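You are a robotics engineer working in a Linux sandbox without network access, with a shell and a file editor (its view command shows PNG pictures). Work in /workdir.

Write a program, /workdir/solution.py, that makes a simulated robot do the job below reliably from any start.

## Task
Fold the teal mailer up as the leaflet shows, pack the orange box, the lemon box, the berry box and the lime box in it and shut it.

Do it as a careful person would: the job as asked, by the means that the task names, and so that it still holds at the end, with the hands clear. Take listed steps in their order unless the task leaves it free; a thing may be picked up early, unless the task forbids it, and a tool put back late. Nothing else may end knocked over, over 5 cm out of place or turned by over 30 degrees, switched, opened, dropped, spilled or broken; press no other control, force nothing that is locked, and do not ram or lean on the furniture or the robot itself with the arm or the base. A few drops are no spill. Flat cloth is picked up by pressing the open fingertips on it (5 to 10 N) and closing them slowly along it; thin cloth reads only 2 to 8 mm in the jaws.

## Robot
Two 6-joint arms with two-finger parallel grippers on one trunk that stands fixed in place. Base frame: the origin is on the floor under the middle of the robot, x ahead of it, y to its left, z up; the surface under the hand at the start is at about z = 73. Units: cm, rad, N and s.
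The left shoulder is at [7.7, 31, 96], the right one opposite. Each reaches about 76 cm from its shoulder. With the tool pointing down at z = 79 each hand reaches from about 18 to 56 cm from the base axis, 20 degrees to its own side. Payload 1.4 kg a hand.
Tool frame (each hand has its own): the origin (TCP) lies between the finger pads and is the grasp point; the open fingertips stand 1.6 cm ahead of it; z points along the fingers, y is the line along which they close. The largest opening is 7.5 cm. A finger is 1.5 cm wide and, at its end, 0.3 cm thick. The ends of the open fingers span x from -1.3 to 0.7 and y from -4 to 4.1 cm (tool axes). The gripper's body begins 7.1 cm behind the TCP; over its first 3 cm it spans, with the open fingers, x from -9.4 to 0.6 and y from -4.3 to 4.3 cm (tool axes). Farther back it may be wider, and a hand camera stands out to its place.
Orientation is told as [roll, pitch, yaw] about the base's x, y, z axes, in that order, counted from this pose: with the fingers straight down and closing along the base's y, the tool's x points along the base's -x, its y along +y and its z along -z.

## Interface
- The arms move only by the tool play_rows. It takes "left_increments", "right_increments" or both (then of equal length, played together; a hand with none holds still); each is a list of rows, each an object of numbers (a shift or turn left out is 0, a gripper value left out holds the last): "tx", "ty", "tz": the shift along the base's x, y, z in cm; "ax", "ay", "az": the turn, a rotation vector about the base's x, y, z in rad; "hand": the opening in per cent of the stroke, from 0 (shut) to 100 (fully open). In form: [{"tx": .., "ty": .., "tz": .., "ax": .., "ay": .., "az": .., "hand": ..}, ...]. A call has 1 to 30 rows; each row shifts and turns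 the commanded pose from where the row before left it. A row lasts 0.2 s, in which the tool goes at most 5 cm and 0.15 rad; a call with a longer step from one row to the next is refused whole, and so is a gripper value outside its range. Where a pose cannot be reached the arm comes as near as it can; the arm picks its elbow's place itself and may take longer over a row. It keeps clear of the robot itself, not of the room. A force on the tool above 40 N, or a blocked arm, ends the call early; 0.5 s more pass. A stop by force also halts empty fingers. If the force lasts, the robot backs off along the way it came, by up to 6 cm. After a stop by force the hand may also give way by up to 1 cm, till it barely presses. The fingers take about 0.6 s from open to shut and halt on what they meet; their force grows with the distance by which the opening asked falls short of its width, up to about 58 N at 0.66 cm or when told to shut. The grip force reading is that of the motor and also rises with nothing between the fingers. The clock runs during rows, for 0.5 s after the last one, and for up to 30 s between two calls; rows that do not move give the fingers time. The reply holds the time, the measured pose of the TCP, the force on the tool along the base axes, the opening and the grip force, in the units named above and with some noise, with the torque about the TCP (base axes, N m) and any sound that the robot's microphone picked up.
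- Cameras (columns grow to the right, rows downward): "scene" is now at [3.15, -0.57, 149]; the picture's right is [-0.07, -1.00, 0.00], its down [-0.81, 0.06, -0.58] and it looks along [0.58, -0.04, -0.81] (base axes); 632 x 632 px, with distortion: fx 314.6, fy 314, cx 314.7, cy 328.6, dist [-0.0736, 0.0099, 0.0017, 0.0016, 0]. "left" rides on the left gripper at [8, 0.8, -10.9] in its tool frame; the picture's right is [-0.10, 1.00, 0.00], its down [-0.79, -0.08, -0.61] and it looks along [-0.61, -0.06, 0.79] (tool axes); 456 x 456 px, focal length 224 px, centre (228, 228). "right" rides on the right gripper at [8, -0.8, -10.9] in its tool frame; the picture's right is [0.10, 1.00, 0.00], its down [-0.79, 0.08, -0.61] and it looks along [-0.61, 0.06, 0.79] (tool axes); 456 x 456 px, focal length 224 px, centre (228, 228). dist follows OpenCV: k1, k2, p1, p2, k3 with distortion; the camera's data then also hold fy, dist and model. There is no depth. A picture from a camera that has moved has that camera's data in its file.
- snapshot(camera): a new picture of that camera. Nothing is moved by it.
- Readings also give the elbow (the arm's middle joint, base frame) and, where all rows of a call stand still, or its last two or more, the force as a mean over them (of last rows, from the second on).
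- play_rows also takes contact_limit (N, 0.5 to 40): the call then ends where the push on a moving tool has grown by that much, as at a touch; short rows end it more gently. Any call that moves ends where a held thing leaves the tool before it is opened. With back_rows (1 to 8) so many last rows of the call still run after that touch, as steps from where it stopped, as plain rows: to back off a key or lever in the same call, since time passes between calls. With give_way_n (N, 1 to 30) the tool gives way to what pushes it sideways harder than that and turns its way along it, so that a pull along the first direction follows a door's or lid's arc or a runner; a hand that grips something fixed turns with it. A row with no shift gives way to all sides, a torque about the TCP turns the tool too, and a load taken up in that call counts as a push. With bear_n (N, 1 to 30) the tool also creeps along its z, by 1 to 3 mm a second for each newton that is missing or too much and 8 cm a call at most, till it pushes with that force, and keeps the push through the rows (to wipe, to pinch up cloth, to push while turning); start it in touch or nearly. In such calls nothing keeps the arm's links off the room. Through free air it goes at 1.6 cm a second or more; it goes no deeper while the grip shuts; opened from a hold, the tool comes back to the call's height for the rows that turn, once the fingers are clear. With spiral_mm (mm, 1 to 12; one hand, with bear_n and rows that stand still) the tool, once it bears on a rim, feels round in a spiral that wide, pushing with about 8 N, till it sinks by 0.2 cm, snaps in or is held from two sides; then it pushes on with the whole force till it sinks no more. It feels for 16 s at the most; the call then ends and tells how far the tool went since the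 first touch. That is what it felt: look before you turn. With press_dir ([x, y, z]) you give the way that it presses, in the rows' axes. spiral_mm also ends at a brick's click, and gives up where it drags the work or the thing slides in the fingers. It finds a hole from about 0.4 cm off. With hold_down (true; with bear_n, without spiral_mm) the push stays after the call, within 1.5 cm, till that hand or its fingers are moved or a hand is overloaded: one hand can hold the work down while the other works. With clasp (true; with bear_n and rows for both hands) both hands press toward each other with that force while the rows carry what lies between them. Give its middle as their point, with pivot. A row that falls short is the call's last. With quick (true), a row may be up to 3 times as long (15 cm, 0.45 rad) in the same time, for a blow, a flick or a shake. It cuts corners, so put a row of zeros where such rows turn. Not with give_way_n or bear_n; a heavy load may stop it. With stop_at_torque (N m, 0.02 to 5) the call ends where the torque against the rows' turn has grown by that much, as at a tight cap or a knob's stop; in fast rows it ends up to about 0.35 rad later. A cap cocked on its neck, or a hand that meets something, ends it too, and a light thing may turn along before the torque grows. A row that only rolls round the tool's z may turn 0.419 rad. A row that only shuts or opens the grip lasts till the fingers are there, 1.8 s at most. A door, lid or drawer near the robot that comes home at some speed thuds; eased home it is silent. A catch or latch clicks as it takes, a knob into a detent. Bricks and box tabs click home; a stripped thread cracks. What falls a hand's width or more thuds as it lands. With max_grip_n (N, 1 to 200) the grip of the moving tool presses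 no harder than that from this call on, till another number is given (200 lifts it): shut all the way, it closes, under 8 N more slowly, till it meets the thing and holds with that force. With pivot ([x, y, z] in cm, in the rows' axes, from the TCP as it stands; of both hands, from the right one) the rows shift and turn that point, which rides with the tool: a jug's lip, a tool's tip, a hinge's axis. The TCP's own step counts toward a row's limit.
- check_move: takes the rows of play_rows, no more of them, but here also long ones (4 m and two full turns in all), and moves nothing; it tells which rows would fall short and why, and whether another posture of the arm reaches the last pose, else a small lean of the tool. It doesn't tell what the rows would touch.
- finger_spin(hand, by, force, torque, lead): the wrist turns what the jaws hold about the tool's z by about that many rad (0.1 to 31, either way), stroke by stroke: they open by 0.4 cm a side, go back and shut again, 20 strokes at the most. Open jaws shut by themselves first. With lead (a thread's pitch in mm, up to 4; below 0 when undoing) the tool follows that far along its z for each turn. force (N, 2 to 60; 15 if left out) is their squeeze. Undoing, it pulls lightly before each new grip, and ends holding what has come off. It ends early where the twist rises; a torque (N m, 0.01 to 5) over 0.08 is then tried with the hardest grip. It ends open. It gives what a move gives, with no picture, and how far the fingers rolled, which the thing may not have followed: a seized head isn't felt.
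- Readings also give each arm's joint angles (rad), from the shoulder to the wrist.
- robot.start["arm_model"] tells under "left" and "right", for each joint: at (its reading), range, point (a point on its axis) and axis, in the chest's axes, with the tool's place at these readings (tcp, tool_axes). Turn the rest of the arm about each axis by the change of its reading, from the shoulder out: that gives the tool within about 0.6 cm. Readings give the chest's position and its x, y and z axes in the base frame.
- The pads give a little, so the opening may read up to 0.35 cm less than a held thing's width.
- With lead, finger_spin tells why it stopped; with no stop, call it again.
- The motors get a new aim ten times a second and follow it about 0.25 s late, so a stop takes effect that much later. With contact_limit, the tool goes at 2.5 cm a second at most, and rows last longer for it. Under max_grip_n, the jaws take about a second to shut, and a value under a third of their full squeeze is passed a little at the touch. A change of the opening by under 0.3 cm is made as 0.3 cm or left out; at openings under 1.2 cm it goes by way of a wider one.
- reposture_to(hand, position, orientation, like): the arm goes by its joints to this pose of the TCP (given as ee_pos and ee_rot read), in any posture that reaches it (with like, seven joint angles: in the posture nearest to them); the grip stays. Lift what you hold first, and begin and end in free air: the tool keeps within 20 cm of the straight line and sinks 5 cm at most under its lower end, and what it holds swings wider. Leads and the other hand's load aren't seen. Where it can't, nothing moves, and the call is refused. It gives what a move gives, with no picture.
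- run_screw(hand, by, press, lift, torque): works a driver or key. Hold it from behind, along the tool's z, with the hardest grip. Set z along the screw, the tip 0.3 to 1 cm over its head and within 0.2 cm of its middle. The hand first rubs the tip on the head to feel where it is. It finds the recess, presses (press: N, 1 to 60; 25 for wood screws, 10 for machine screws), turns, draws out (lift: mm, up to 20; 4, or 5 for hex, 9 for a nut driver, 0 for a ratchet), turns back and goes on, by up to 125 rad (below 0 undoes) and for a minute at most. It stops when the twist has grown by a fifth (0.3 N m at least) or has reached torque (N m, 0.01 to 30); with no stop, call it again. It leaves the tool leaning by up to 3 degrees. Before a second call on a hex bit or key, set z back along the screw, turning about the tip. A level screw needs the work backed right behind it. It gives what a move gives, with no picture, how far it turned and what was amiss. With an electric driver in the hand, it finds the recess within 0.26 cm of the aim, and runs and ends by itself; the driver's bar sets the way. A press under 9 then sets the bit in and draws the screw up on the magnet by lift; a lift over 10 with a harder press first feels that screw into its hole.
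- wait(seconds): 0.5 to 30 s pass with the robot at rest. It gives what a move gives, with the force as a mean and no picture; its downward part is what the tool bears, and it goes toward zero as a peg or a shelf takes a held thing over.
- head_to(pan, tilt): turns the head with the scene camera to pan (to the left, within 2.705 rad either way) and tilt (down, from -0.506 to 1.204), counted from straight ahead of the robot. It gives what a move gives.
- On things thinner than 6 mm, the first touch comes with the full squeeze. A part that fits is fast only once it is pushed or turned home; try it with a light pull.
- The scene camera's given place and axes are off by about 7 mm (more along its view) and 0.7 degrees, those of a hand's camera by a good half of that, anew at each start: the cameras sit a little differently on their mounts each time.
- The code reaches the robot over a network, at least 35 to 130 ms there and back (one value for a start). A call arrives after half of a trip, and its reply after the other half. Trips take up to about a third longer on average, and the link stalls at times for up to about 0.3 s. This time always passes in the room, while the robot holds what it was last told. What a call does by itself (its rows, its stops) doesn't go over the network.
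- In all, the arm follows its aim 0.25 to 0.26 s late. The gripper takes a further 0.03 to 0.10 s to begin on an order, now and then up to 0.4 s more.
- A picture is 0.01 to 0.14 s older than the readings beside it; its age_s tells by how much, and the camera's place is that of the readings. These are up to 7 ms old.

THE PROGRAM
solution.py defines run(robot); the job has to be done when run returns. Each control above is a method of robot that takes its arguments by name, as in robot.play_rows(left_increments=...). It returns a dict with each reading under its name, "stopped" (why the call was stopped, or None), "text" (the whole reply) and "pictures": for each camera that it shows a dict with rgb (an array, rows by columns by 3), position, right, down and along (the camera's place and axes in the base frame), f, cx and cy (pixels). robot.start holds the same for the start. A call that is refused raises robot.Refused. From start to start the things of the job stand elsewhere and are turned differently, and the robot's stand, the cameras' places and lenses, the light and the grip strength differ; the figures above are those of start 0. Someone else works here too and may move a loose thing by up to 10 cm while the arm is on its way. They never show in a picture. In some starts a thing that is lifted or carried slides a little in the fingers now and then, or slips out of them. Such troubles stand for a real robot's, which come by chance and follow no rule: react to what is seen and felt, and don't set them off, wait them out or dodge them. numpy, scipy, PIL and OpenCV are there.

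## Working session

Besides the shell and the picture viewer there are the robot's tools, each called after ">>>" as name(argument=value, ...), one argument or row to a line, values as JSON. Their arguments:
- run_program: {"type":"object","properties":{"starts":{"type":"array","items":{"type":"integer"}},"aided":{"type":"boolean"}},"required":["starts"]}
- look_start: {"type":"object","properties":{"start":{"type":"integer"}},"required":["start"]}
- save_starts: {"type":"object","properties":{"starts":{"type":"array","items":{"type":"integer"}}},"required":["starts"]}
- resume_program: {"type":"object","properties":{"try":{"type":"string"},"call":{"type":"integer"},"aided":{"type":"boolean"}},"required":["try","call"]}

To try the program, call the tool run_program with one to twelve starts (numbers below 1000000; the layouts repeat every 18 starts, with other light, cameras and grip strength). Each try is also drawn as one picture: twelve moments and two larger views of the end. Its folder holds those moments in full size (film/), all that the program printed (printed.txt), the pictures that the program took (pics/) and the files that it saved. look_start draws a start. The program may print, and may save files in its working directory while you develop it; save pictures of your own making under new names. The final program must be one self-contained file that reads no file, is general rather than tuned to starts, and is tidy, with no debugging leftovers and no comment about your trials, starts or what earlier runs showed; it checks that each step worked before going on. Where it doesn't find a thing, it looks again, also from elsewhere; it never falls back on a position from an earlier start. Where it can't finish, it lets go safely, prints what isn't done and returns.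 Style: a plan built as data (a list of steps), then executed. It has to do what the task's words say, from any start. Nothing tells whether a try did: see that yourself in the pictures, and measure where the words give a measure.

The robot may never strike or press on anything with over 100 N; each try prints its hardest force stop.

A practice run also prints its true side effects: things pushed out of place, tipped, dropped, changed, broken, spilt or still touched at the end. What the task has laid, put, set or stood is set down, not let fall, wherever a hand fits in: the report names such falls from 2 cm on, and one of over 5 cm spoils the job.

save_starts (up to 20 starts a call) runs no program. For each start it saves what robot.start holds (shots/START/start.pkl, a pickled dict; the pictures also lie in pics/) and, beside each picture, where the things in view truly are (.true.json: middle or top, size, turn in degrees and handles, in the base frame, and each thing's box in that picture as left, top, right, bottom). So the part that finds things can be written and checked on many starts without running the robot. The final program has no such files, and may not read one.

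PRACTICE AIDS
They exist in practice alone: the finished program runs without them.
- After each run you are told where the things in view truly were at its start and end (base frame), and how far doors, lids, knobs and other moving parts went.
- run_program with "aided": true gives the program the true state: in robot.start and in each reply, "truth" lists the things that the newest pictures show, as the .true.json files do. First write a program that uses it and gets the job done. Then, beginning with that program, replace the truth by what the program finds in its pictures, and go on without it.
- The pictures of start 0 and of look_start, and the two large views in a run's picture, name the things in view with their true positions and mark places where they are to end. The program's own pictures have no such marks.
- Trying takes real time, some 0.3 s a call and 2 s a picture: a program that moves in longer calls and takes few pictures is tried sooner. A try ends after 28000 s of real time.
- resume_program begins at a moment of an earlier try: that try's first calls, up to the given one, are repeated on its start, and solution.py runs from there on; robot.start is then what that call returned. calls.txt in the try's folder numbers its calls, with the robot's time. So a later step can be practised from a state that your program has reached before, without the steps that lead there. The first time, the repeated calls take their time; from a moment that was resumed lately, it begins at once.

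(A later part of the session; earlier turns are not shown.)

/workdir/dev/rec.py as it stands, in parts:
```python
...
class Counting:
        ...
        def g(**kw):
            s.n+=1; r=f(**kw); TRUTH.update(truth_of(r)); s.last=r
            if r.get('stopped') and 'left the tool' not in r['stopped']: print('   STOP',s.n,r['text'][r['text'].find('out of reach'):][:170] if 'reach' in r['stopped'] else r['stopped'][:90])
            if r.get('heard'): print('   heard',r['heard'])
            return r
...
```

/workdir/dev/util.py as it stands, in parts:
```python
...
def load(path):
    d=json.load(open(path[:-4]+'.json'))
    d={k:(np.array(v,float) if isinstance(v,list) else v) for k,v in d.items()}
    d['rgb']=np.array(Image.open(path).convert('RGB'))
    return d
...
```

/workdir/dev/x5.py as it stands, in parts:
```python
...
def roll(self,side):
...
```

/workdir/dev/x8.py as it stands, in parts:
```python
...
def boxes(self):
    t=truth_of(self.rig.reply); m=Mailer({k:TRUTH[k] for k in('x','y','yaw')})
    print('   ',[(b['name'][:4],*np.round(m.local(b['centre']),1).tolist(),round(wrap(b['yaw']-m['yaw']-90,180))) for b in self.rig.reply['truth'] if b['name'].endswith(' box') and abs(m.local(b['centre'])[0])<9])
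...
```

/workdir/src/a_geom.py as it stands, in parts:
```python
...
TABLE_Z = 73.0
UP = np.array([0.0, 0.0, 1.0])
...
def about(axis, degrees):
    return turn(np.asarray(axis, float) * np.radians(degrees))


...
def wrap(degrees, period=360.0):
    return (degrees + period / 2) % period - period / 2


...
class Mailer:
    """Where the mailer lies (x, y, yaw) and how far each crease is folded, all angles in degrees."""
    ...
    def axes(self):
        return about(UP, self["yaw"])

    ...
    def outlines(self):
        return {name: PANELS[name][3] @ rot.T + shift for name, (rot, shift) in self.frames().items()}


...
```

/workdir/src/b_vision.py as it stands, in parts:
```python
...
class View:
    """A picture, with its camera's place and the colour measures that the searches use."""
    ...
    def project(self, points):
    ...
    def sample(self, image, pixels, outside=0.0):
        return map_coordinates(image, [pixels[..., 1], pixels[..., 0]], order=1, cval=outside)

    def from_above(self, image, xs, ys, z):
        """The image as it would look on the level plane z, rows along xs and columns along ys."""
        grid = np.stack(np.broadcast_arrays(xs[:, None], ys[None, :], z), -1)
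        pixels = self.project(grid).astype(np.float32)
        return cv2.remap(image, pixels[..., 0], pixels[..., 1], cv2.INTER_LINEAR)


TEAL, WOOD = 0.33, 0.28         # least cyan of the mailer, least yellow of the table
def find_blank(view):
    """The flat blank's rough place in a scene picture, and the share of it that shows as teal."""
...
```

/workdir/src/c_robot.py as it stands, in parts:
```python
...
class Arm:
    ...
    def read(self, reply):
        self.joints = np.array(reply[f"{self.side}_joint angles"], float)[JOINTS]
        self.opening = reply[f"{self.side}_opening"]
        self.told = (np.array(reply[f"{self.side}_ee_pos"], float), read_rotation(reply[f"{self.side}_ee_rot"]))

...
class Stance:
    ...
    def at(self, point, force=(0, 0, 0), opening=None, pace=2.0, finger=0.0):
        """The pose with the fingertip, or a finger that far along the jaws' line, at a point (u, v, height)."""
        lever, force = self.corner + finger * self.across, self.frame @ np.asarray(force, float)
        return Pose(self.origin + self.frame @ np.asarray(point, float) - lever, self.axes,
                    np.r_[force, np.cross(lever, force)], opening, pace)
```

>>> run_program(
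  starts=[1,2,10,11,13,15],
  aided=true,
)

```text
start 1: the program ran to its end; ended at 52 s after 25 calls; force stops 0; side effects: none; picture: runs/076_start1/film.png
truly, at the start (base frame, cm): teal mailer middle [48.8, 7.8, 73.1], turned -94.0 degrees; orange box middle [56.3, 28.3, 73.9], turned -66.0 degrees; teal mailer inside top [49.2, 7.7, 73.2], turned -94.0 degrees; lemon box middle [61.4, -24.0, 73.9], turned -153.0 degrees; berry box middle [65.8, 12.9, 74.1], turned -151.0 degrees; lime box middle [50.9, -29.8, 73.9], turned -26.0 degrees; teal mailer front wall middle [41.5, 8.3, 73.1], turned to -0.0 degrees (shut 90.0, open 0.0); teal mailer left front ear middle [42.4, 18.4, 73.1], turned to -0.0 degrees (shut 90.0, open 0.0); teal mailer right front ear middle [40.9, -1.8, 73.1], turned to -0.0 degrees (shut 90.0, open 0.0); teal mailer left outer wall middle [49.6, 18.5, 73.1], turned to 0.0 degrees (shut 90.0, open 0.0); teal mailer left wall top middle [49.8, 21.3, 73.1], turned to 0.0 degrees (shut 90.0, open 0.0); teal mailer right outer wall middle [48.1, -3.0, 73.1], turned to -0.0 degrees (shut 90.0, open 0.0); teal mailer left inner wall middle [50.0, 23.9, 73.1], turned to 0.0 degrees (shut 90.0, open 0.0); cracked liner middle [54.5, -49.0, 81.7], turned 90.0 degrees; flask cup middle [52.5, -65.0, 89.6], turned -90.0 degrees; teal mailer right wall top middle [47.9, -5.7, 73.1], turned to -0.0 degrees (shut 90.0, open 0.0)
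truly, at the end (base frame, cm): teal mailer middle [48.8, 7.8, 73.1], turned -94.0 degrees; orange box middle [56.3, 28.3, 73.9], turned -66.0 degrees; teal mailer inside top [49.2, 7.7, 73.2], turned -94.0 degrees; lemon box middle [61.4, -24.0, 73.9], turned -153.0 degrees; berry box middle [65.8, 12.9, 74.1], turned -151.0 degrees; lime box middle [50.9, -29.8, 73.9], turned -26.0 degrees; cracked liner middle [54.5, -49.0, 81.7], turned 90.0 degrees; teal mailer left front ear middle [42.4, 18.4, 73.1], turned to -0.0 degrees (shut 90.0, open 0.0); teal mailer left inner wall middle [50.0, 23.9, 73.1], turned to 0.0 degrees (shut 90.0, open 0.0); teal mailer left wall top middle [49.8, 21.3, 73.1], turned to 0.0 degrees (shut 90.0, open 0.0); flask cup middle [52.5, -65.0, 89.6], turned -90.0 degrees; mill crank middle [54.0, 50.3, 76.1], turned -90.0 degrees; teal mailer left outer wall middle [49.6, 18.5, 73.1], turned to 0.0 degrees (shut 90.0, open 0.0); ring burr middle [48.5, 58.5, 74.3], turned -120.0 degrees; teal mailer front wall middle [41.5, 8.3, 73.1], turned to -0.0 degrees (shut 90.0, open 0.0); domed thumb nut middle [60.0, 47.0, 75.0], turned 90.0 degrees
truly, parts that move: teal mailer front wall turns from 90 (shut) to 0 (open) degrees: -0 at the start, -0 to -0 on the way, -0 at the end; teal mailer left front ear turns from 90 (shut) to 0 (open) degrees: -0 at the start, -0 to -0 on the way, -0 at the end; teal mailer right front ear turns from 90 (shut) to 0 (open) degrees: -0 at the start, -0 to -0 on the way, -0 at the end; teal mailer left outer wall turns from 90 (shut) to 0 (open) degrees: 0 at the start, 0 to 0 on the way, 0 at the end; teal mailer left wall top turns from 90 (shut) to 0 (open) degrees: 0 at the start, 0 to 0 on the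 way, 0 at the end; teal mailer right outer wall turns from 90 (shut) to 0 (open) degrees: -0 at the start, -0 to -0 on the way, -0 at the end; teal mailer left inner wall turns from 90 (shut) to 0 (open) degrees: 0 at the start, 0 to 0 on the way, 0 at the end; teal mailer right wall top turns from 90 (shut) to 0 (open) degrees: -0 at the start, -0 to -0 on the way, -0 at the end
skip left 5 10
skip right 0 0
skip right 5 10
0.89 [(224, 0.07), (190, 0.18), (110, 0.15), (169, 0.1), (95, 0.17), (186, 0.11)] x=49.3 y=7.6 yaw=-94 truth x=48.8 y=7.8 yaw=-94 6

start 2: the program ran to its end; ended at 56 s after 25 calls; force stops 0; side effects: none; picture: runs/076_start2/film.png
truly, at the start (base frame, cm): teal mailer middle [41.1, 14.9, 73.1], turned -100.0 degrees; orange box middle [40.6, 33.1, 74.1], turned -78.0 degrees; teal mailer inside top [41.5, 14.9, 73.2], turned -100.0 degrees; lemon box middle [56.2, -17.9, 73.9], turned -141.0 degrees; berry box middle [54.1, 40.4, 73.9], turned -19.0 degrees; lime box middle [45.2, -16.0, 73.9], turned -7.0 degrees; teal mailer left front ear middle [35.7, 26.2, 73.1], turned to -0.0 degrees (shut 90.0, open 0.0); teal mailer left wall top middle [43.4, 28.3, 73.1], turned to -0.0 degrees (shut 90.0, open 0.0); teal mailer left inner wall middle [43.8, 30.9, 73.1], turned to 0.0 degrees (shut 90.0, open 0.0); teal mailer left outer wall middle [42.9, 25.6, 73.1], turned to -0.0 degrees (shut 90.0, open 0.0); teal mailer right front ear middle [32.3, 6.2, 73.1], turned to 0.0 degrees (shut 90.0, open 0.0); teal mailer right inner wall middle [38.4, -1.0, 73.1], turned to -0.0 degrees (shut 90.0, open 0.0); teal mailer right wall top middle [38.8, 1.6, 73.1], turned to -0.0 degrees (shut 90.0, open 0.0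); teal mailer front wall middle [33.8, 16.2, 73.1], turned to 0.0 degrees (shut 90.0, open 0.0); teal mailer right outer wall middle [39.3, 4.3, 73.1], turned to 0.0 degrees (shut 90.0, open 0.0); teal mailer left back ear middle [49.9, 23.7, 73.1], turned to 0.0 degrees (shut 90.0, open 0.0)
truly, at the end (base frame, cm): teal mailer middle [41.1, 14.9, 73.1], turned -100.0 degrees; orange box middle [40.6, 33.1, 74.1], turned -78.0 degrees; teal mailer inside top [41.5, 14.9, 73.2], turned -100.0 degrees; lemon box middle [56.2, -17.9, 73.9], turned -141.0 degrees; berry box middle [54.1, 40.4, 73.9], turned -19.0 degrees; lime box middle [45.2, -16.0, 73.9], turned -7.0 degrees; cracked liner middle [49.5, -39.0, 81.7], turned 90.0 degrees; flask cup middle [47.5, -55.0, 89.6], turned -90.0 degrees; teal mailer left front ear middle [35.7, 26.2, 73.1], turned to -0.0 degrees (shut 90.0, open 0.0); teal mailer left inner wall middle [43.8, 30.9, 73.1], turned to 0.0 degrees (shut 90.0, open 0.0); teal mailer left wall top middle [43.4, 28.3, 73.1], turned to -0.0 degrees (shut 90.0, open 0.0); teal mailer left outer wall middle [42.9, 25.6, 73.1], turned to -0.0 degrees (shut 90.0, open 0.0); teal mailer front wall middle [33.8, 16.2, 73.1], turned to 0.0 degrees (shut 90.0, open 0.0); flask casing middle [47.5, -55.0, 80.5], turned -90.0 degrees; teal mailer left back ear middle [49.9, 23.7, 73.1], turned to 0.0 degrees (shut 90.0, open 0.0); teal mailer right front ear middle [32.3, 6.2, 73.1], turned to 0.0 degrees (shut 90.0, open 0.0)
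truly, parts that move: teal mailer left front ear turns from 90 (shut) to 0 (open) degrees: -0 at the start, -0 to -0 on the way, -0 at the end; teal mailer left wall top turns from 90 (shut) to 0 (open) degrees: -0 at the start, -0 to -0 on the way, -0 at the end; teal mailer left inner wall turns from 90 (shut) to 0 (open) degrees: 0 at the start, 0 to 0 on the way, 0 at the end; teal mailer left outer wall turns from 90 (shut) to 0 (open) degrees: -0 at the start, -0 to -0 on the way, -0 at the end; teal mailer right front ear turns from 90 (shut) to 0 (open) degrees: 0 at the start, 0 to 0 on the way, 0 at the end; teal mailer right inner wall turns from 90 (shut) to 0 (open) degrees: -0 at the start, -0 to -0 on the way, -0 at the end; teal mailer right wall top turns from 90 (shut) to 0 (open) degrees: -0 at the start, -0 to -0 on the way, -0 at the end; teal mailer front wall turns from 90 (shut) to 0 (open) degrees: 0 at the start, 0 to 0 on the way, 0 at the end
skip left 5 10
skip right 0 0
skip right 5 10
0.88 [(217, 0.08), (199, 0.18), (142, 0.15), (158, 0.2), (191, 0.18), (196, 0.16)] x=42.1 y=14.8 yaw=-100 truth x=41.1 y=14.9 yaw=-100 6

start 10: the program ran to its end; ended at 61 s after 27 calls; force stops 0; side effects: none; picture: runs/076_start10/film.png
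truly, at the start (base frame, cm): teal mailer middle [43.1, -2.2, 73.1], turned 40.0 degrees; orange box middle [62.1, 13.2, 73.9], turned -167.0 degrees; teal mailer inside top [42.9, -1.9, 73.2], turned 40.0 degrees; lemon box middle [56.5, -44.8, 73.9], turned 177.0 degrees; berry box middle [67.2, 22.1, 73.9], turned 8.0 degrees; lime box middle [53.9, -30.7, 73.9], turned -55.0 degrees; ring burr middle [43.5, 53.5, 74.3], turned -120.0 degrees; mill crank middle [49.0, 45.3, 76.1], turned -90.0 degrees; teal mailer left inner wall middle [30.7, -12.6, 73.1], turned to -0.0 degrees (shut 90.0, open 0.0); teal mailer left front ear middle [40.0, -14.3, 73.1], turned to -0.0 degrees (shut 90.0, open 0.0); teal mailer left wall top middle [32.8, -10.9, 73.1], turned to -0.0 degrees (shut 90.0, open 0.0); teal mailer left outer wall middle [34.9, -9.2, 73.1], turned to -0.0 degrees (shut 90.0, open 0.0); setting wheel middle [55.0, 48.3, 74.4], turned 90.0 degrees; domed thumb nut middle [55.0, 42.0, 75.0], turned 90.0 degrees; parts board middle [55.0, 45.0, 74.1], turned -90.0 degrees; mill spindle middle [61.0, 48.5, 80.0], turned 90.0 degrees
truly, at the end (base frame, cm): teal mailer middle [43.1, -2.2, 73.1], turned 40.0 degrees; orange box middle [62.1, 13.2, 73.9], turned -167.0 degrees; teal mailer inside top [42.9, -1.9, 73.2], turned 40.0 degrees; lemon box middle [56.5, -44.8, 73.9], turned 177.0 degrees; berry box middle [67.2, 22.1, 73.9], turned 8.0 degrees; lime box middle [53.9, -30.7, 73.9], turned -55.0 degrees; cracked liner middle [49.5, -54.0, 81.7], turned 90.0 degrees; mill crank middle [49.0, 45.3, 76.1], turned -90.0 degrees; teal mailer tuck flap middle [29.2, 14.4, 73.1], turned to -0.0 degrees (shut 90.0, open 0.0); ring burr middle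 [43.5, 53.5, 74.3], turned -120.0 degrees; teal mailer left inner wall middle [30.7, -12.6, 73.1], turned to -0.0 degrees (shut 90.0, open 0.0); teal mailer right lid wing middle [40.7, 15.1, 73.1], turned to 0.0 degrees (shut 90.0, open 0.0); teal mailer left front ear middle [40.0, -14.3, 73.1], turned to -0.0 degrees (shut 90.0, open 0.0); teal mailer left wall top middle [32.8, -10.9, 73.1], turned to -0.0 degrees (shut 90.0, open 0.0); domed thumb nut middle [55.0, 42.0, 75.0], turned 90.0 degrees; teal mailer left outer wall middle [34.9, -9.2, 73.1], turned to -0.0 degrees (shut 90.0, open 0.0)
truly, parts that move: teal mailer left inner wall turns from 90 (shut) to 0 (open) degrees: -0 at the start, -0 to -0 on the way, -0 at the end; teal mailer left front ear turns from 90 (shut) to 0 (open) degrees: -0 at the start, -0 to -0 on the way, -0 at the end; teal mailer left wall top turns from 90 (shut) to 0 (open) degrees: -0 at the start, -0 to -0 on the way, -0 at the end; teal mailer left outer wall turns from 90 (shut) to 0 (open) degrees: -0 at the start, -0 to -0 on the way, -0 at the end; teal mailer tuck flap turns from 90 (shut) to 0 (open) degrees: -0 at the start, -0 to -0 on the way, -0 at the end; teal mailer right lid wing turns from 90 (shut) to 0 (open) degrees: 0 at the start, 0 to 0 on the way, 0 at the end; teal mailer lid turns from 90 (shut) to 0 (open) degrees: -0 at the start, -0 to -0 on the way, -0 at the end; teal mailer back wall turns from 90 (shut) to 0 (open) degrees: -0 at the start, -0 to -0 on the way, -0 at the end
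skip left 5 10
skip right 5 10
0.92 [(243, 0.08), (210, 0.13), (119, 0.28), (206, 0.12), (223, 0.15), (116, 0.21), (200, 0.17)] x=42.9 y=-2.4 yaw=40 truth x=43.1 y=-2.2 yaw=40 7

start 11: the program ran to its end; ended at 50 s after 24 calls; force stops 0; side effects: none; picture: runs/076_start11/film.png
truly, at the start (base frame, cm): teal mailer middle [28.3, -8.4, 73.1], turned -90.0 degrees; orange box middle [26.4, 13.1, 73.9], turned -13.0 degrees; teal mailer inside top [28.7, -8.3, 73.2], turned -90.0 degrees; lemon box middle [42.1, -37.9, 73.9], turned -35.0 degrees; berry box middle [43.9, 6.7, 74.0], turned 130.0 degrees; lime box middle [25.2, -37.6, 73.9], turned 4.0 degrees; teal mailer left wall top middle [28.2, 5.2, 73.1], turned to 0.0 degrees (shut 90.0, open 0.0); teal mailer left outer wall middle [28.3, 2.4, 73.1], turned to 0.0 degrees (shut 90.0, open 0.0); teal mailer left inner wall middle [28.2, 7.8, 73.1], turned to 0.0 degrees (shut 90.0, open 0.0); teal mailer left front ear middle [21.0, 1.8, 73.1], turned to -0.0 degrees (shut 90.0, open 0.0); teal mailer left back ear middle [35.5, 1.8, 73.1], turned to 0.0 degrees (shut 90.0, open 0.0); teal mailer front wall middle [20.9, -8.4, 73.1], turned to -0.0 degrees (shut 90.0, open 0.0); teal mailer back wall middle [35.7, -8.3, 73.1], turned to -0.0 degrees (shut 90.0, open 0.0); teal mailer left lid wing middle [43.1, 1.0, 73.1], turned to -0.0 degrees (shut 90.0, open 0.0); teal mailer right inner wall middle [28.3, -24.5, 73.1], turned to -0.0 degrees (shut 90.0, open 0.0); teal mailer lid middle [43.0, -8.3, 73.1], turned to -0.0 degrees (shut 90.0, open 0.0)
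truly, at the end (base frame, cm): teal mailer middle [28.3, -8.4, 73.1], turned -90.0 degrees; orange box middle [26.4, 13.1, 73.9], turned -13.0 degrees; teal mailer inside top [28.7, -8.3, 73.2], turned -90.0 degrees; lemon box middle [42.1, -37.9, 73.9], turned -35.0 degrees; berry box middle [43.9, 6.7, 74.0], turned 130.0 degrees; lime box middle [25.2, -37.6, 73.9], turned 4.0 degrees; mill crank middle [39.0, 40.3, 76.1], turned -90.0 degrees; ring burr middle [33.5, 48.5, 74.3], turned -120.0 degrees; teal mailer right inner wall middle [28.3, -24.5, 73.1], turned to -0.0 degrees (shut 90.0, open 0.0); domed thumb nut middle [45.0, 37.0, 75.0], turned 90.0 degrees; teal mailer right wall top middle [28.3, -21.9, 73.1], turned to -0.0 degrees (shut 90.0, open 0.0); mill spindle middle [51.0, 43.5, 80.0], turned 90.0 degrees; setting wheel middle [45.0, 43.3, 74.4], turned 90.0 degrees; teal mailer right outer wall middle [28.3, -19.1, 73.1], turned to -0.0 degrees (shut 90.0, open 0.0); parts board middle [45.0, 40.0, 74.1], turned -90.0 degrees; cracked liner middle [39.5, -59.0, 81.7], turned 90.0 degrees
truly, parts that move: teal mailer left wall top turns from 90 (shut) to 0 (open) degrees: 0 at the start, 0 to 0 on the way, 0 at the end; teal mailer left outer wall turns from 90 (shut) to 0 (open) degrees: 0 at the start, 0 to 0 on the way, 0 at the end; teal mailer left inner wall turns from 90 (shut) to 0 (open) degrees: 0 at the start, 0 to 0 on the way, 0 at the end; teal mailer left front ear turns from 90 (shut) to 0 (open) degrees: -0 at the start, -0 to -0 on the way, -0 at the end; teal mailer left back ear turns from 90 (shut) to 0 (open) degrees: 0 at the start, 0 to 0 on the way, 0 at the end; teal mailer front wall turns from 90 (shut) to 0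 (open) degrees: -0 at the start, -0 to -0 on the way, -0 at the end; teal mailer back wall turns from 90 (shut) to 0 (open) degrees: -0 at the start, -0 to -0 on the way, -0 at the end; teal mailer left lid wing turns from 90 (shut) to 0 (open) degrees: -0 at the start, -0 to -0 on the way, -0 at the end
skip left 0 0
skip left 5 10
0.9 [(214, 0.09), (194, 0.12), (174, 0.24), (189, 0.1), (113, 0.15), (231, 0.23), (180, 0.24)] x=28.1 y=-8.4 yaw=-90 truth x=28.3 y=-8.4 yaw=-90 6

start 13: the program ran to its end; ended at 64 s after 30 calls; force stops 0; side effects: none; picture: runs/076_start13/film.png
truly, at the start (base frame, cm): teal mailer middle [25.4, 5.1, 73.1], turned -85.0 degrees; orange box middle [48.3, 23.4, 73.9], turned -137.0 degrees; teal mailer inside top [25.8, 5.2, 73.2], turned -85.0 degrees; lemon box middle [35.0, -25.7, 73.9], turned -14.0 degrees; berry box middle [36.1, 34.1, 73.9], turned -129.0 degrees; lime box middle [54.0, -22.0, 73.9], turned -68.0 degrees; teal mailer left back ear middle [31.7, 15.9, 73.1], turned to 0.0 degrees (shut 90.0, open 0.0); teal mailer left lid wing middle [39.4, 15.6, 73.1], turned to 0.0 degrees (shut 90.0, open 0.0); teal mailer left outer wall middle [24.5, 15.9, 73.1], turned to -0.0 degrees (shut 90.0, open 0.0); teal mailer back wall middle [32.8, 5.8, 73.1], turned to -0.0 degrees (shut 90.0, open 0.0); teal mailer lid middle [40.0, 6.4, 73.1], turned to -0.0 degrees (shut 90.0, open 0.0); teal mailer left wall top middle [24.2, 18.6, 73.1], turned to -0.0 degrees (shut 90.0, open 0.0); teal mailer left inner wall middle [24.0, 21.3, 73.1], turned to -0.0 degrees (shut 90.0, open 0.0); teal mailer tuck flap middle [47.0, 7.0, 73.1], turned to -0.0 degrees (shut 90.0, open 0.0); teal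 mailer right outer wall middle [26.3, -5.6, 73.1], turned to -0.0 degrees (shut 90.0, open 0.0); teal mailer right wall top middle [26.5, -8.3, 73.1], turned to -0.0 degrees (shut 90.0, open 0.0)
truly, at the end (base frame, cm): teal mailer middle [25.4, 5.1, 73.1], turned -85.0 degrees; orange box middle [48.3, 23.4, 73.9], turned -137.0 degrees; teal mailer inside top [25.8, 5.2, 73.2], turned -85.0 degrees; lemon box middle [35.0, -25.7, 73.9], turned -14.0 degrees; berry box middle [36.1, 34.1, 73.9], turned -129.0 degrees; lime box middle [54.0, -22.0, 73.9], turned -68.0 degrees; cracked liner middle [39.5, -44.0, 81.7], turned 90.0 degrees; flask cup middle [37.5, -60.0, 89.6], turned -90.0 degrees; teal mailer left inner wall middle [24.0, 21.3, 73.1], turned to -0.0 degrees (shut 90.0, open 0.0); teal mailer left wall top middle [24.2, 18.6, 73.1], turned to -0.0 degrees (shut 90.0, open 0.0); flask casing middle [37.5, -60.0, 80.5], turned -90.0 degrees; mill crank middle [39.0, 55.3, 76.1], turned -90.0 degrees; teal mailer left outer wall middle [24.5, 15.9, 73.1], turned to -0.0 degrees (shut 90.0, open 0.0); teal mailer left back ear middle [31.7, 15.9, 73.1], turned to 0.0 degrees (shut 90.0, open 0.0); domed thumb nut middle [45.0, 52.0, 75.0], turned 90.0 degrees; teal mailer right inner wall middle [26.7, -11.0, 73.1], turned to -0.0 degrees (shut 90.0, open 0.0)
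truly, parts that move: teal mailer left back ear turns from 90 (shut) to 0 (open) degrees: 0 at the start, 0 to 0 on the way, 0 at the end; teal mailer left lid wing turns from 90 (shut) to 0 (open) degrees: 0 at the start, 0 to 0 on the way, 0 at the end; teal mailer left outer wall turns from 90 (shut) to 0 (open) degrees: -0 at the start, -0 to -0 on the way, -0 at the end; teal mailer back wall turns from 90 (shut) to 0 (open) degrees: -0 at the start, -0 to -0 on the way, -0 at the end; teal mailer lid turns from 90 (shut) to 0 (open) degrees: -0 at the start, -0 to -0 on the way, -0 at the end; teal mailer left wall top turns from 90 (shut) to 0 (open) degrees: -0 at the start, -0 to -0 on the way, -0 at the end; teal mailer left inner wall turns from 90 (shut) to 0 (open) degrees: -0 at the start, -0 to -0 on the way, -0 at the end; teal mailer tuck flap turns from 90 (shut) to 0 (open) degrees: -0 at the start, -0 to -0 on the way, -0 at the end
skip right 0 0
skip right 5 10
0.82 [(205, 0.11), (178, 0.14), (105, 0.21), (211, 0.15), (160, 0.15), (202, 0.18), (145, 0.22)] x=25.8 y=4.8 yaw=-85 truth x=25.4 y=5.1 yaw=-85 6

start 15: the program ran to its end; ended at 55 s after 27 calls; force stops 0; side effects: none; picture: runs/076_start15/film.png
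truly, at the start (base frame, cm): teal mailer middle [41.1, 5.4, 73.1], turned 120.0 degrees; orange box middle [47.8, 30.1, 73.9], turned 137.0 degrees; teal mailer inside top [40.8, 5.2, 73.2], turned 120.0 degrees; lemon box middle [38.9, -32.0, 73.9], turned -2.0 degrees; berry box middle [64.4, 24.5, 73.9], turned -70.0 degrees; lime box middle [53.3, -24.4, 73.9], turned 10.0 degrees; teal mailer right back ear middle [29.8, 10.6, 73.1], turned to 0.0 degrees (shut 90.0, open 0.0); teal mailer right outer wall middle [35.8, 14.8, 73.1], turned to -0.0 degrees (shut 90.0, open 0.0); teal mailer right wall top middle [34.4, 17.2, 73.1], turned to -0.0 degrees (shut 90.0, open 0.0); teal mailer right inner wall middle [33.1, 19.5, 73.1], turned to 0.0 degrees (shut 90.0, open 0.0); teal mailer right lid wing middle [23.7, 6.1, 73.1], turned to 0.0 degrees (shut 90.0, open 0.0); teal mailer back wall middle [34.7, 1.8, 73.1], turned to -0.0 degrees (shut 90.0, open 0.0); teal mailer left lid wing middle [32.9, -10.0, 73.1], turned to 0.0 degrees (shut 90.0, open 0.0); teal mailer right front ear middle [42.4, 17.8, 73.1], turned to -0.0 degrees (shut 90.0, open 0.0); teal mailer lid middle [28.4, -1.9, 73.1], turned to -0.0 degrees (shut 90.0, open 0.0); teal mailer left back ear middle [39.9, -6.9, 73.1], turned to 0.0 degrees (shut 90.0, open 0.0)
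truly, at the end (base frame, cm): teal mailer middle [41.1, 5.4, 73.1], turned 120.0 degrees; orange box middle [47.8, 30.1, 73.9], turned 137.0 degrees; teal mailer inside top [40.8, 5.2, 73.2], turned 120.0 degrees; lemon box middle [38.9, -32.0, 73.9], turned -2.0 degrees; berry box middle [64.4, 24.5, 73.9], turned -70.0 degrees; lime box middle [53.3, -24.4, 73.9], turned 10.0 degrees; cracked liner middle [49.5, -44.0, 81.7], turned 90.0 degrees; teal mailer right inner wall middle [33.1, 19.5, 73.1], turned to 0.0 degrees (shut 90.0, open 0.0); flask cup middle [47.5, -60.0, 89.6], turned -90.0 degrees; teal mailer right wall top middle [34.4, 17.2, 73.1], turned to -0.0 degrees (shut 90.0, open 0.0); teal mailer right outer wall middle [35.8, 14.8, 73.1], turned to -0.0 degrees (shut 90.0, open 0.0); teal mailer right front ear middle [42.4, 17.8, 73.1], turned to -0.0 degrees (shut 90.0, open 0.0); teal mailer right back ear middle [29.8, 10.6, 73.1], turned to 0.0 degrees (shut 90.0, open 0.0); teal mailer left lid wing middle [32.9, -10.0, 73.1], turned to 0.0 degrees (shut 90.0, open 0.0); flask casing middle [47.5, -60.0, 80.5], turned -90.0 degrees; teal mailer right lid wing middle [23.7, 6.1, 73.1], turned to 0.0 degrees (shut 90.0, open 0.0)
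truly, parts that move: teal mailer right back ear turns from 90 (shut) to 0 (open) degrees: 0 at the start, 0 to 0 on the way, 0 at the end; teal mailer right outer wall turns from 90 (shut) to 0 (open) degrees: -0 at the start, -0 to -0 on the way, -0 at the end; teal mailer right wall top turns from 90 (shut) to 0 (open) degrees: -0 at the start, -0 to -0 on the way, -0 at the end; teal mailer right inner wall turns from 90 (shut) to 0 (open) degrees: 0 at the start, 0 to 0 on the way, 0 at the end; teal mailer right lid wing turns from 90 (shut) to 0 (open) degrees: 0 at the start, 0 to 0 on the way, 0 at the end; teal mailer back wall turns from 90 (shut) to 0 (open) degrees: -0 at the start, -0 to -0 on the way, -0 at the end; teal mailer left lid wing turns from 90 (shut) to 0 (open) degrees: 0 at the start, 0 to 0 on the way, 0 at the end; teal mailer right front ear turns from 90 (shut) to 0 (open) degrees: -0 at the start, -0 to -0 on the way, -0 at the end
skip left 5 10
skip right 5 10
0.85 [(207, 0.08), (202, 0.14), (133, 0.18), (165, 0.12), (190, 0.14), (134, 0.16), (184, 0.12)] x=41.7 y=5.4 yaw=120 truth x=41.1 y=5.4 yaw=120 7
```

```bash
cd /workdir; cat > dev/lab.py <<'E'
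import pickle,sys,glob,time,json
for _f in sorted(glob.glob('/workdir/src/[a-y]_*.py')): exec(compile(open(_f).read(),_f,'exec'))
def records(run):
    out=[]
    for d in sorted(glob.glob(f'/workdir/runs/{run}*')):
        try: f=open(d+'/rec.pkl','rb')
        except OSError: continue
        while True:
            try: r=pickle.load(f)
            except EOFError: break
            r['run']=d.split('/')[-1]; out.append(r)
    return out
def view_of(r):
    v=View(r['camera'],dict(r['pic'],rgb=cv2.imdecode(r['png'],1))); v.joints,v.told,v.position,v.axes=r['joints'],r['told'],r['position'],r['axes']; return v
def sheet(ims,cols,path='/tmp/g.png'):
    ims=list(ims); ims+=[ims[0]*0]*(-len(ims)%cols)
    cv2.imwrite(path,np.vstack([np.hstack(ims[i:i+cols]) for i in range(0,len(ims),cols)])[...,::-1])
def overlay(v,m,sc=1):
    im=cv2.resize(v.rgb,None,fx=sc,fy=sc,interpolation=cv2.INTER_CUBIC)
    for O in m.outlines().values():
        D=np.vstack([np.linspace(a,b,8) for a,b in zip(O,np.roll(O,-1,0))])
        if ((D-v.position)@v.axes[:,2]).min()>1: cv2.polylines(im,[np.round(((v.project(D)+.5)*sc-.5)*16).astype(np.int32)],True,(255,0,0),1,cv2.LINE_AA,4)
    return im
E
echo "class Watcher: pass" > src/dd_tmp.py; mv src/dd_tmp.py src/d_x.py
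cat > /tmp/t3.py <<'E'
exec(open('/workdir/dev/lab.py').read())
R=records('076'); ims=[]
for r in R:
    if r['tag']=='cal':
        v=view_of(r); xs=np.arange(90,10,-.25); ys=np.arange(60,-60,-.25)
        ims.append(v.from_above(v.rgb,xs,ys,73.))
hs=[cv2.resize(view_of(r).rgb,(240,240)) for r in R if r['tag'].startswith('box')][::2][:12]
sheet(ims,3,'/tmp/a.png'); sheet(hs,6,'/tmp/b.png'); cv2.imwrite('/tmp/g.png',np.vstack([cv2.imread('/tmp/a.png'),cv2.imread('/tmp/b.png')]))
E
python /tmp/t3.py
```

```text
(no output)
```

View /tmp/g.png

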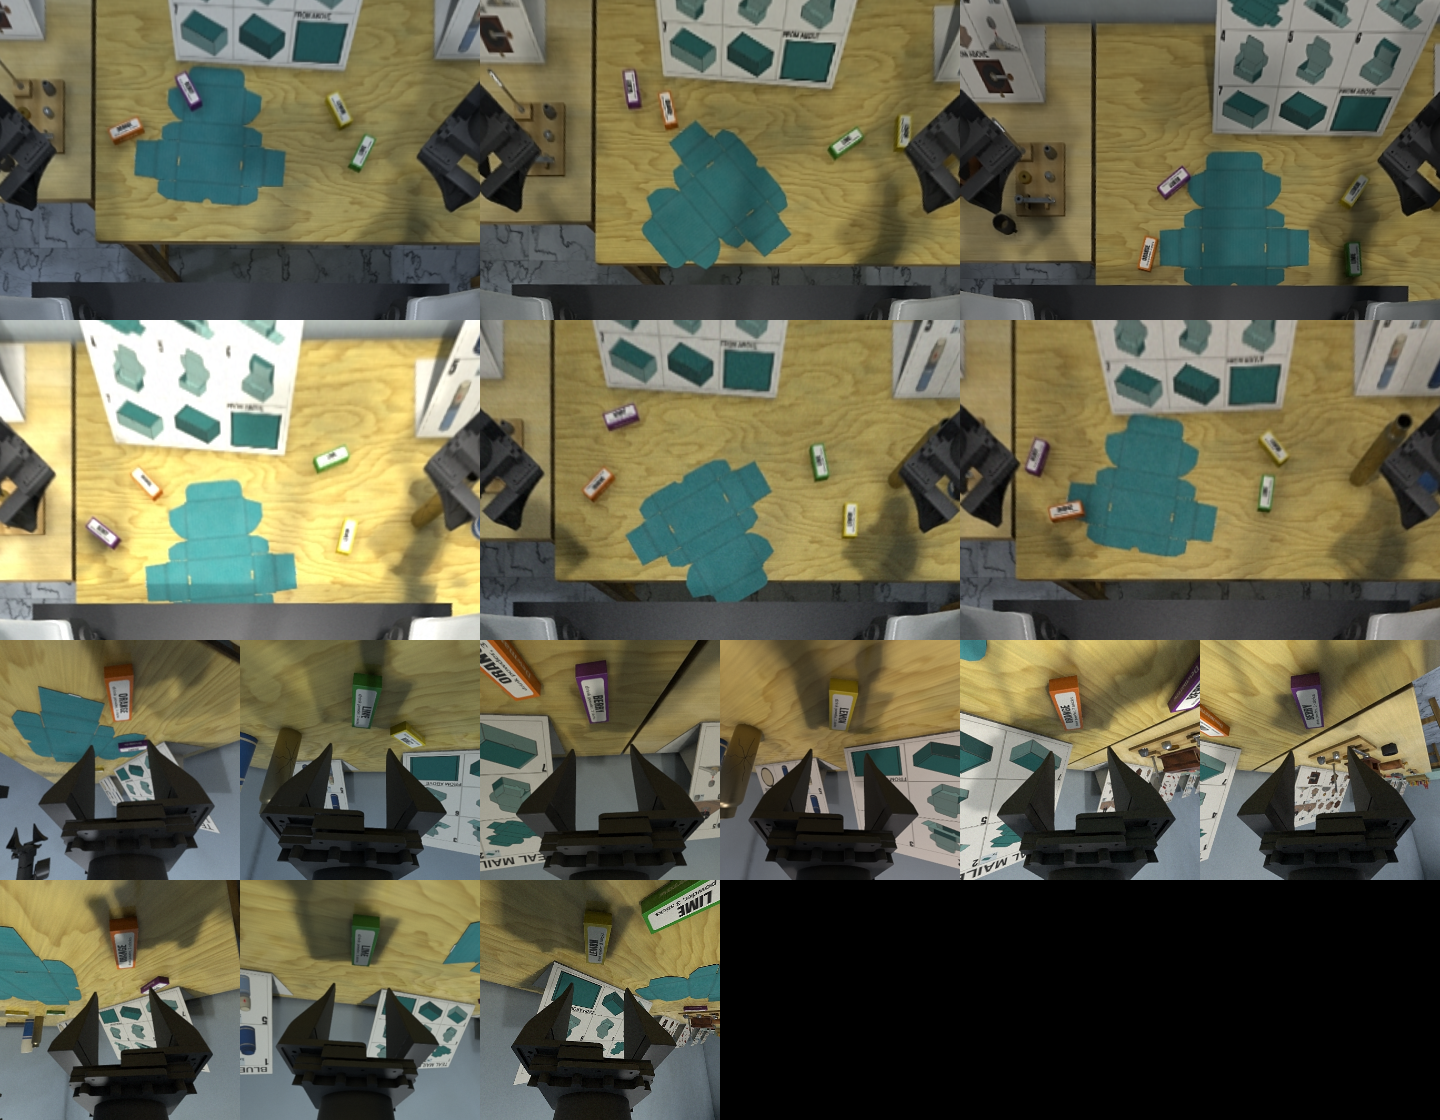

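```bash
cd /workdir; cat > /tmp/t3.py <<'E'
exec(open('/workdir/dev/lab.py').read())
R=records('076'); ims=[]; st={}
for r in R:
    if r['tag'].startswith('box'):
        n=r['tag'][4:]; v=view_of(r); x,y,z,yaw,_=r['boxes'][n]
        tip,ax,_=r['tool']['left' if r['camera']=='left' else 'right']
        A=about(UP,yaw); a,b=np.meshgrid(np.arange(-6,6,.05),np.arange(-3,3,.05))
        P=np.stack([a,b,0*a],-1)@A.T+[x,y,z+.9]; px=v.project(P).astype(np.float32)
        im=cv2.remap(v.rgb,px[...,0],px[...,1],cv2.INTER_LINEAR); ims.append(im)
        f=np.log(v.smooth+4); c=np.stack([f[...,0]-f[...,1],f[...,2]-f[...,1]],-1); w=np.median(c[v.yellow>WOOD],0)
        s=np.sign((v.position-[x,y,z])@A[:,0]); q=v.project(np.array([x,y,z])+A@[4.1*s,0,0]).astype(int); l=v.project(np.array([x,y,z+.9])+A@[2.4*s,0,0]).astype(int)
        g=lambda q:np.median(c[q[1]-2:q[1]+3,q[0]-5:q[0]+6].reshape(-1,2),0)
        st.setdefault(n,[]).append((g(q)-w).round(2).tolist()); st.setdefault('label',[]).append((g(l)-w).round(2).tolist()); st.setdefault('wood',[]).append(w.round(2).tolist())
        if (v.cyan>TEAL).sum()>500: st.setdefault('teal',[]).append((np.median(c[v.cyan>TEAL],0)-w).round(2).tolist())
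for k,x in st.items(): print(k,np.mean(x,0).round(2),np.std(x,0).round(2))
sheet(ims[:18],6)
E
python /tmp/t3.py
```

```text
orange [ 0.51 -0.8 ] [0.07 0.26]
label [-0.12  0.46] [0.01 0.03]
wood [ 0.09 -0.49] [0.03 0.02]
teal [-0.79  0.49] [0.03 0.03]
lemon [ 0.05 -1.32] [0.01 0.16]
lime [-0.32 -0.5 ] [0.26 0.18]
berry [0.5  0.82] [0.04 0.11]
```

View /tmp/g.png

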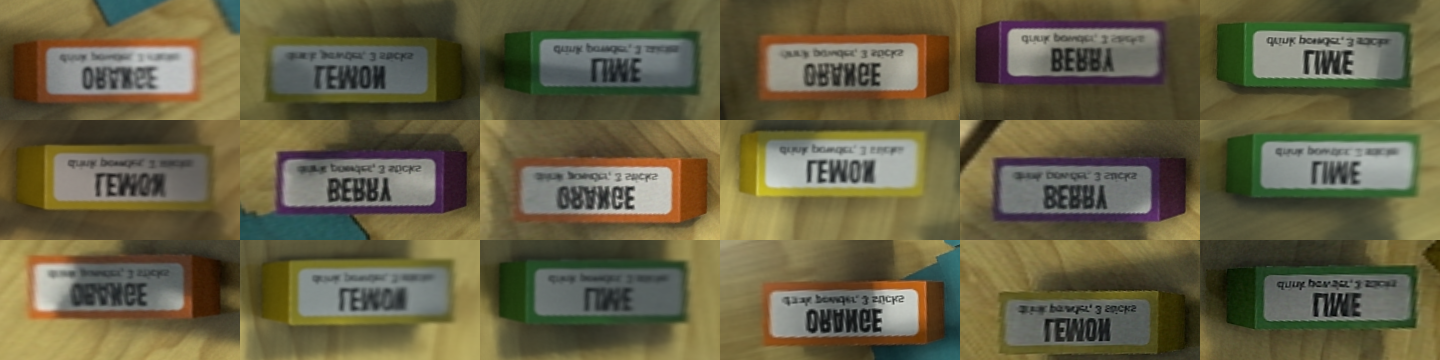

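```bash
cd /workdir; cat > src/bb_boxes.py <<'E'


# ---------------------------------------------------------------- the boxes and the table

BOX = np.array([8.2, 3.15, 1.8])
LABEL = np.array([7.3, 2.4])
BOXES = ("orange", "lemon", "berry", "lime")
COLOURS = {"wood": (0, 0), "white": (-0.12, 0.46), "teal": (-0.7, 0.45),       # log of red and blue to green, less the wood's
           "orange": (0.42, -0.5), "lemon": (0.03, -0.7), "berry": (0.42, 0.7), "lime": (-0.42, -0.35)}

Box = namedtuple("Box", "bottom axes")          # middle of the underside; x along its length


def colour_maps(view):
    """For each known colour, how likely each pixel is to show it."""
    logs = np.log(view.smooth + 4)
    chroma = logs[..., ::2] - logs[..., 1:2]
    chroma -= np.median(chroma[(view.yellow > WOOD) & (view.smooth.max(2) < 250)], 0)
    distances = np.array([((chroma - np.float32(colour)) ** 2).sum(2) for colour in COLOURS.values()])
    weights = np.exp((distances.min(0) - distances) / 0.06)
    return dict(zip(COLOURS, weights / weights.sum(0)))


def rectangle(size, z, count=12):
    """Points along a level rectangle's border."""
    t = np.linspace(-0.5, 0.5, count)
    ends = np.full(count, 0.5)
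    points = np.vstack([np.c_[t, ends], np.c_[t, -ends], np.c_[ends, t][1::2], np.c_[-ends, t][1::2]])
    return np.c_[points * size, np.full(len(points), z)]


def box_score(view, maps, name, box, blur):
    """How well a picture shows the box's label and colour at this place: about 1 for a clear view."""
    def share(colour, points):
        return view.sample(maps[colour], view.project(points @ box.axes.T + box.bottom)).mean()

    eye = (view.position - box.bottom) @ box.axes
    label = share("white", rectangle(LABEL - blur, BOX[2])) - share("white", rectangle(LABEL + blur, BOX[2]))
    walls = np.vstack([rectangle(BOX[:2], z) for z in (0.3, 0.9, 1.5)])
    facing = ((np.abs(walls[:, :2]) > BOX[:2] / 2 - 0.01) & (np.sign(walls[:, :2]) * eye[:2] > BOX[:2] / 2)).any(1)
    painted = np.vstack([walls[facing], rectangle((LABEL + BOX[:2]) / 2, BOX[2])])
    return (label + share(name, painted) - share(name, rectangle(BOX[:2] + 3.5, BOX[2] / 2))) / 1.5


def fit_box(view, maps, name, placed, spans):
    """The best of the boxes placed(x) for parameters x within their spans, and its score."""
    x, pixel = np.zeros(len(spans)), np.linalg.norm(placed(np.zeros(len(spans))).bottom - view.position) / view.focal[0]
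    for zoom in (1, 0.5, 0.2, 0.08):
        for k, span in enumerate(spans):
            tries = x + np.outer(np.linspace(-zoom, zoom, 9), span * np.eye(len(spans))[k])
            scores = [box_score(view, maps, name, placed(t), max(0.8 * zoom, 2 * pixel, 0.25)) for t in tries]
            x = tries[np.argmax(scores)]
    return placed(x), max(scores)


def fit_lying(view, maps, name, box, reach):
    return fit_box(view, maps, name, lambda x: Box(box.bottom + box.axes @ [x[1], x[0], 0], about(UP, x[2]) @ box.axes),
                   [reach, reach, 10])


def find_boxes(view):
    """The boxes that a picture shows lying on the table."""
    maps, cell = colour_maps(view), 0.35
    xs, ys = np.arange(15, 85, cell), np.arange(-62, 62, cell)
    flat = {colour: view.from_above(maps[colour], xs, ys, TABLE_Z + BOX[2]) for colour in ("white", *BOXES)}
    grid = np.stack(np.meshgrid(*[np.arange(-20, 21) * cell] * 2, indexing="ij"), -1)
    best = {name: (0.0, None) for name in BOXES}
    for yaw in range(0, 180, 10):
        beyond = (np.abs(grid @ about(UP, yaw)[:2, :2]) - LABEL / 2).max(2)
        inside, rim, around = (np.float32(zone / zone.sum()) for zone in (
            beyond < -0.1, (beyond > 0) & (beyond < 0.9), (beyond > 1.8) & (beyond < 2.8)))
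        label = np.maximum(cv2.filter2D(flat["white"], -1, inside - rim), 0.05)
        for name in BOXES:
            score = label * cv2.filter2D(flat[name], -1, rim - around)
            i, j = np.unravel_index(score.argmax(), score.shape)
            if score[i, j] > best[name][0]:
                best[name] = (score[i, j], Box(np.array([xs[i], ys[j], TABLE_Z]), about(UP, yaw)))
    fits = {name: fit_lying(view, maps, name, box, 0.6) for name, (_, box) in best.items() if box}
    return {name: box for name, (box, score) in fits.items() if score > BOX_SHOWS}


BOX_SHOWS = 0.3


class Table:
    """A map of the free table top round the blank, and the places chosen on it to work at."""

    CELL = 0.5
    XS, YS = np.arange(10, 90, CELL), np.arange(-60, 60, CELL)

    def __init__(self, view, mailer, boxes):
        wood = view.from_above(np.float32(view.yellow > WOOD), self.XS, self.YS, TABLE_Z) > 0.5
        light = view.from_above(view.smooth[..., 1], self.XS, self.YS, TABLE_Z)
        seam = cv2.morphologyEx(light, cv2.MORPH_CLOSE, np.ones((1, 7))) > 1.3 * light
        seam = cv2.morphologyEx(np.uint8(seam), cv2.MORPH_OPEN, np.ones((9, 1)))
        things = self.cover([*mailer.outlines().values(), *map(footprint, boxes.values())], 1.5)
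        top = cv2.morphologyEx(np.uint8(wood & (seam == 0) | things), cv2.MORPH_OPEN, np.ones((3, 3)))
        _, parts = cv2.connectedComponents(top, connectivity=4)
        self.top = parts == np.bincount(parts[things]).argmax()
        bare = self.top & ~things
        front = np.percentile(self.XS[bare[:, np.abs(self.YS) < 25].argmax(0)], 25)
        band = (self.XS > front + 3) & (self.XS < front + 30)
        left = np.median(self.YS[::-1][self.top[band, ::-1].argmax(1)])
        self.top &= (self.XS[:, None] >= front) & (self.YS <= left)
        y = np.clip(left - 37, -5, 6)
        ahead = self.top[self.XS > front + 15][:, np.abs(self.YS - y) < 9]
        back = front + 15 + self.CELL * np.percentile(ahead.argmin(0), 20)
        flat = np.clip(min(back - 25.5, max(38, front + 12.5)), 31, 43)
        self.edges = (front, back, left)
        self.places = {name: Mailer({"x": x, "y": y, "yaw": -90.0}) for name, x in (("flat", flat), ("upright", 41.5))}

    def cover(self, polygons, margin):
        """The cells within a margin of these polygons."""
        mask = np.zeros((len(self.XS), len(self.YS)), np.uint8)
        for polygon in polygons:
            cells = (np.asarray(polygon)[:, :2] - [self.XS[0], self.YS[0]]) / self.CELL
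            cv2.fillPoly(mask, [np.round(cells[:, ::-1]).astype(np.int32)], 1)
        return cv2.distanceTransform(1 - mask, cv2.DIST_L2, 3) * self.CELL <= margin


def footprint(box, margin=(0, 0)):
    corners = np.array([[1, 1, 0], [1, -1, 0], [-1, -1, 0], [-1, 1, 0]]) * np.r_[BOX[:2] / 2 + margin, 0]
    return corners @ box.axes.T + box.bottom
E
cat > /tmp/t3.py <<'E'
exec(open('/workdir/dev/lab.py').read())
BOX_SHOWS=0
R=records('076'); ims=[]
def err(b,t): 
    d=(b.bottom-[t[0],t[1],73]); return '%.1f,%.1f,%.0f'%(d[0],d[1],wrap(np.degrees(np.arctan2(b.axes[1,0],b.axes[0,0]))-t[3],180))
for r in R:
    v=view_of(r)
    if r['tag']=='cal':
        t0=time.time(); B=find_boxes(v); maps=colour_maps(v); m,_=find_blank(v); T=Table(v,m,B)
        print('\n',r['run'],*['%s %s s%.2f'%(n[:4],err(b,r['boxes'][n]),box_score(v,maps,n,b,.55)) for n,b in B.items()],T.edges,'%.1f %.1f'%(T.places['flat']['x'],T.places['flat']['y']),'t%.1f'%(time.time()-t0))
        im=v.from_above(v.rgb,T.XS,T.YS,73.); im[~T.top]//=3; ims.append(im[::-1,::-1])
    elif r['tag'].startswith('box') :
        n=r['tag'][4:]; b,s=fit_lying(v,colour_maps(v),n,B[n],1.5); print('  hand',n[:4],((b.bottom-B[n].bottom)[:2]).round(1),'s%.2f'%s,end='')
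print()
for s in range(18):
    st=pickle.load(open(f'/workdir/shots/{s}/start.pkl','rb')); v=View('scene',st['pictures']['scene'])
    t=json.load(open(f'/workdir/shots/{s}/pics/000_scene.true.json')); t={x['name'][:-4]:(*x['centre'],x['yaw']) for x in [x for x in t.values() if isinstance(x,list) and x and isinstance(x[0],dict)][0] if x['name'].endswith(' box')}
    B=find_boxes(v); maps=colour_maps(v); print(s,*['%s%s %.2f'%(n[:2],'' if n in t and np.linalg.norm(b.bottom[:2]-t[n][:2])<2.2 else '!',box_score(v,maps,n,b,.55)) for n,b in B.items()],end=' | ')
sheet(ims,6)
E
python /tmp/t3.py
```

```text
Traceback (most recent call last):
  File "/tmp/t3.py", line 9, in <module>
    t0=time.time(); B=find_boxes(v); maps=colour_maps(v); m,_=find_blank(v); T=Table(v,m,B)
                      ^^^^^^^^^^
NameError: name 'find_boxes' is not defined
```

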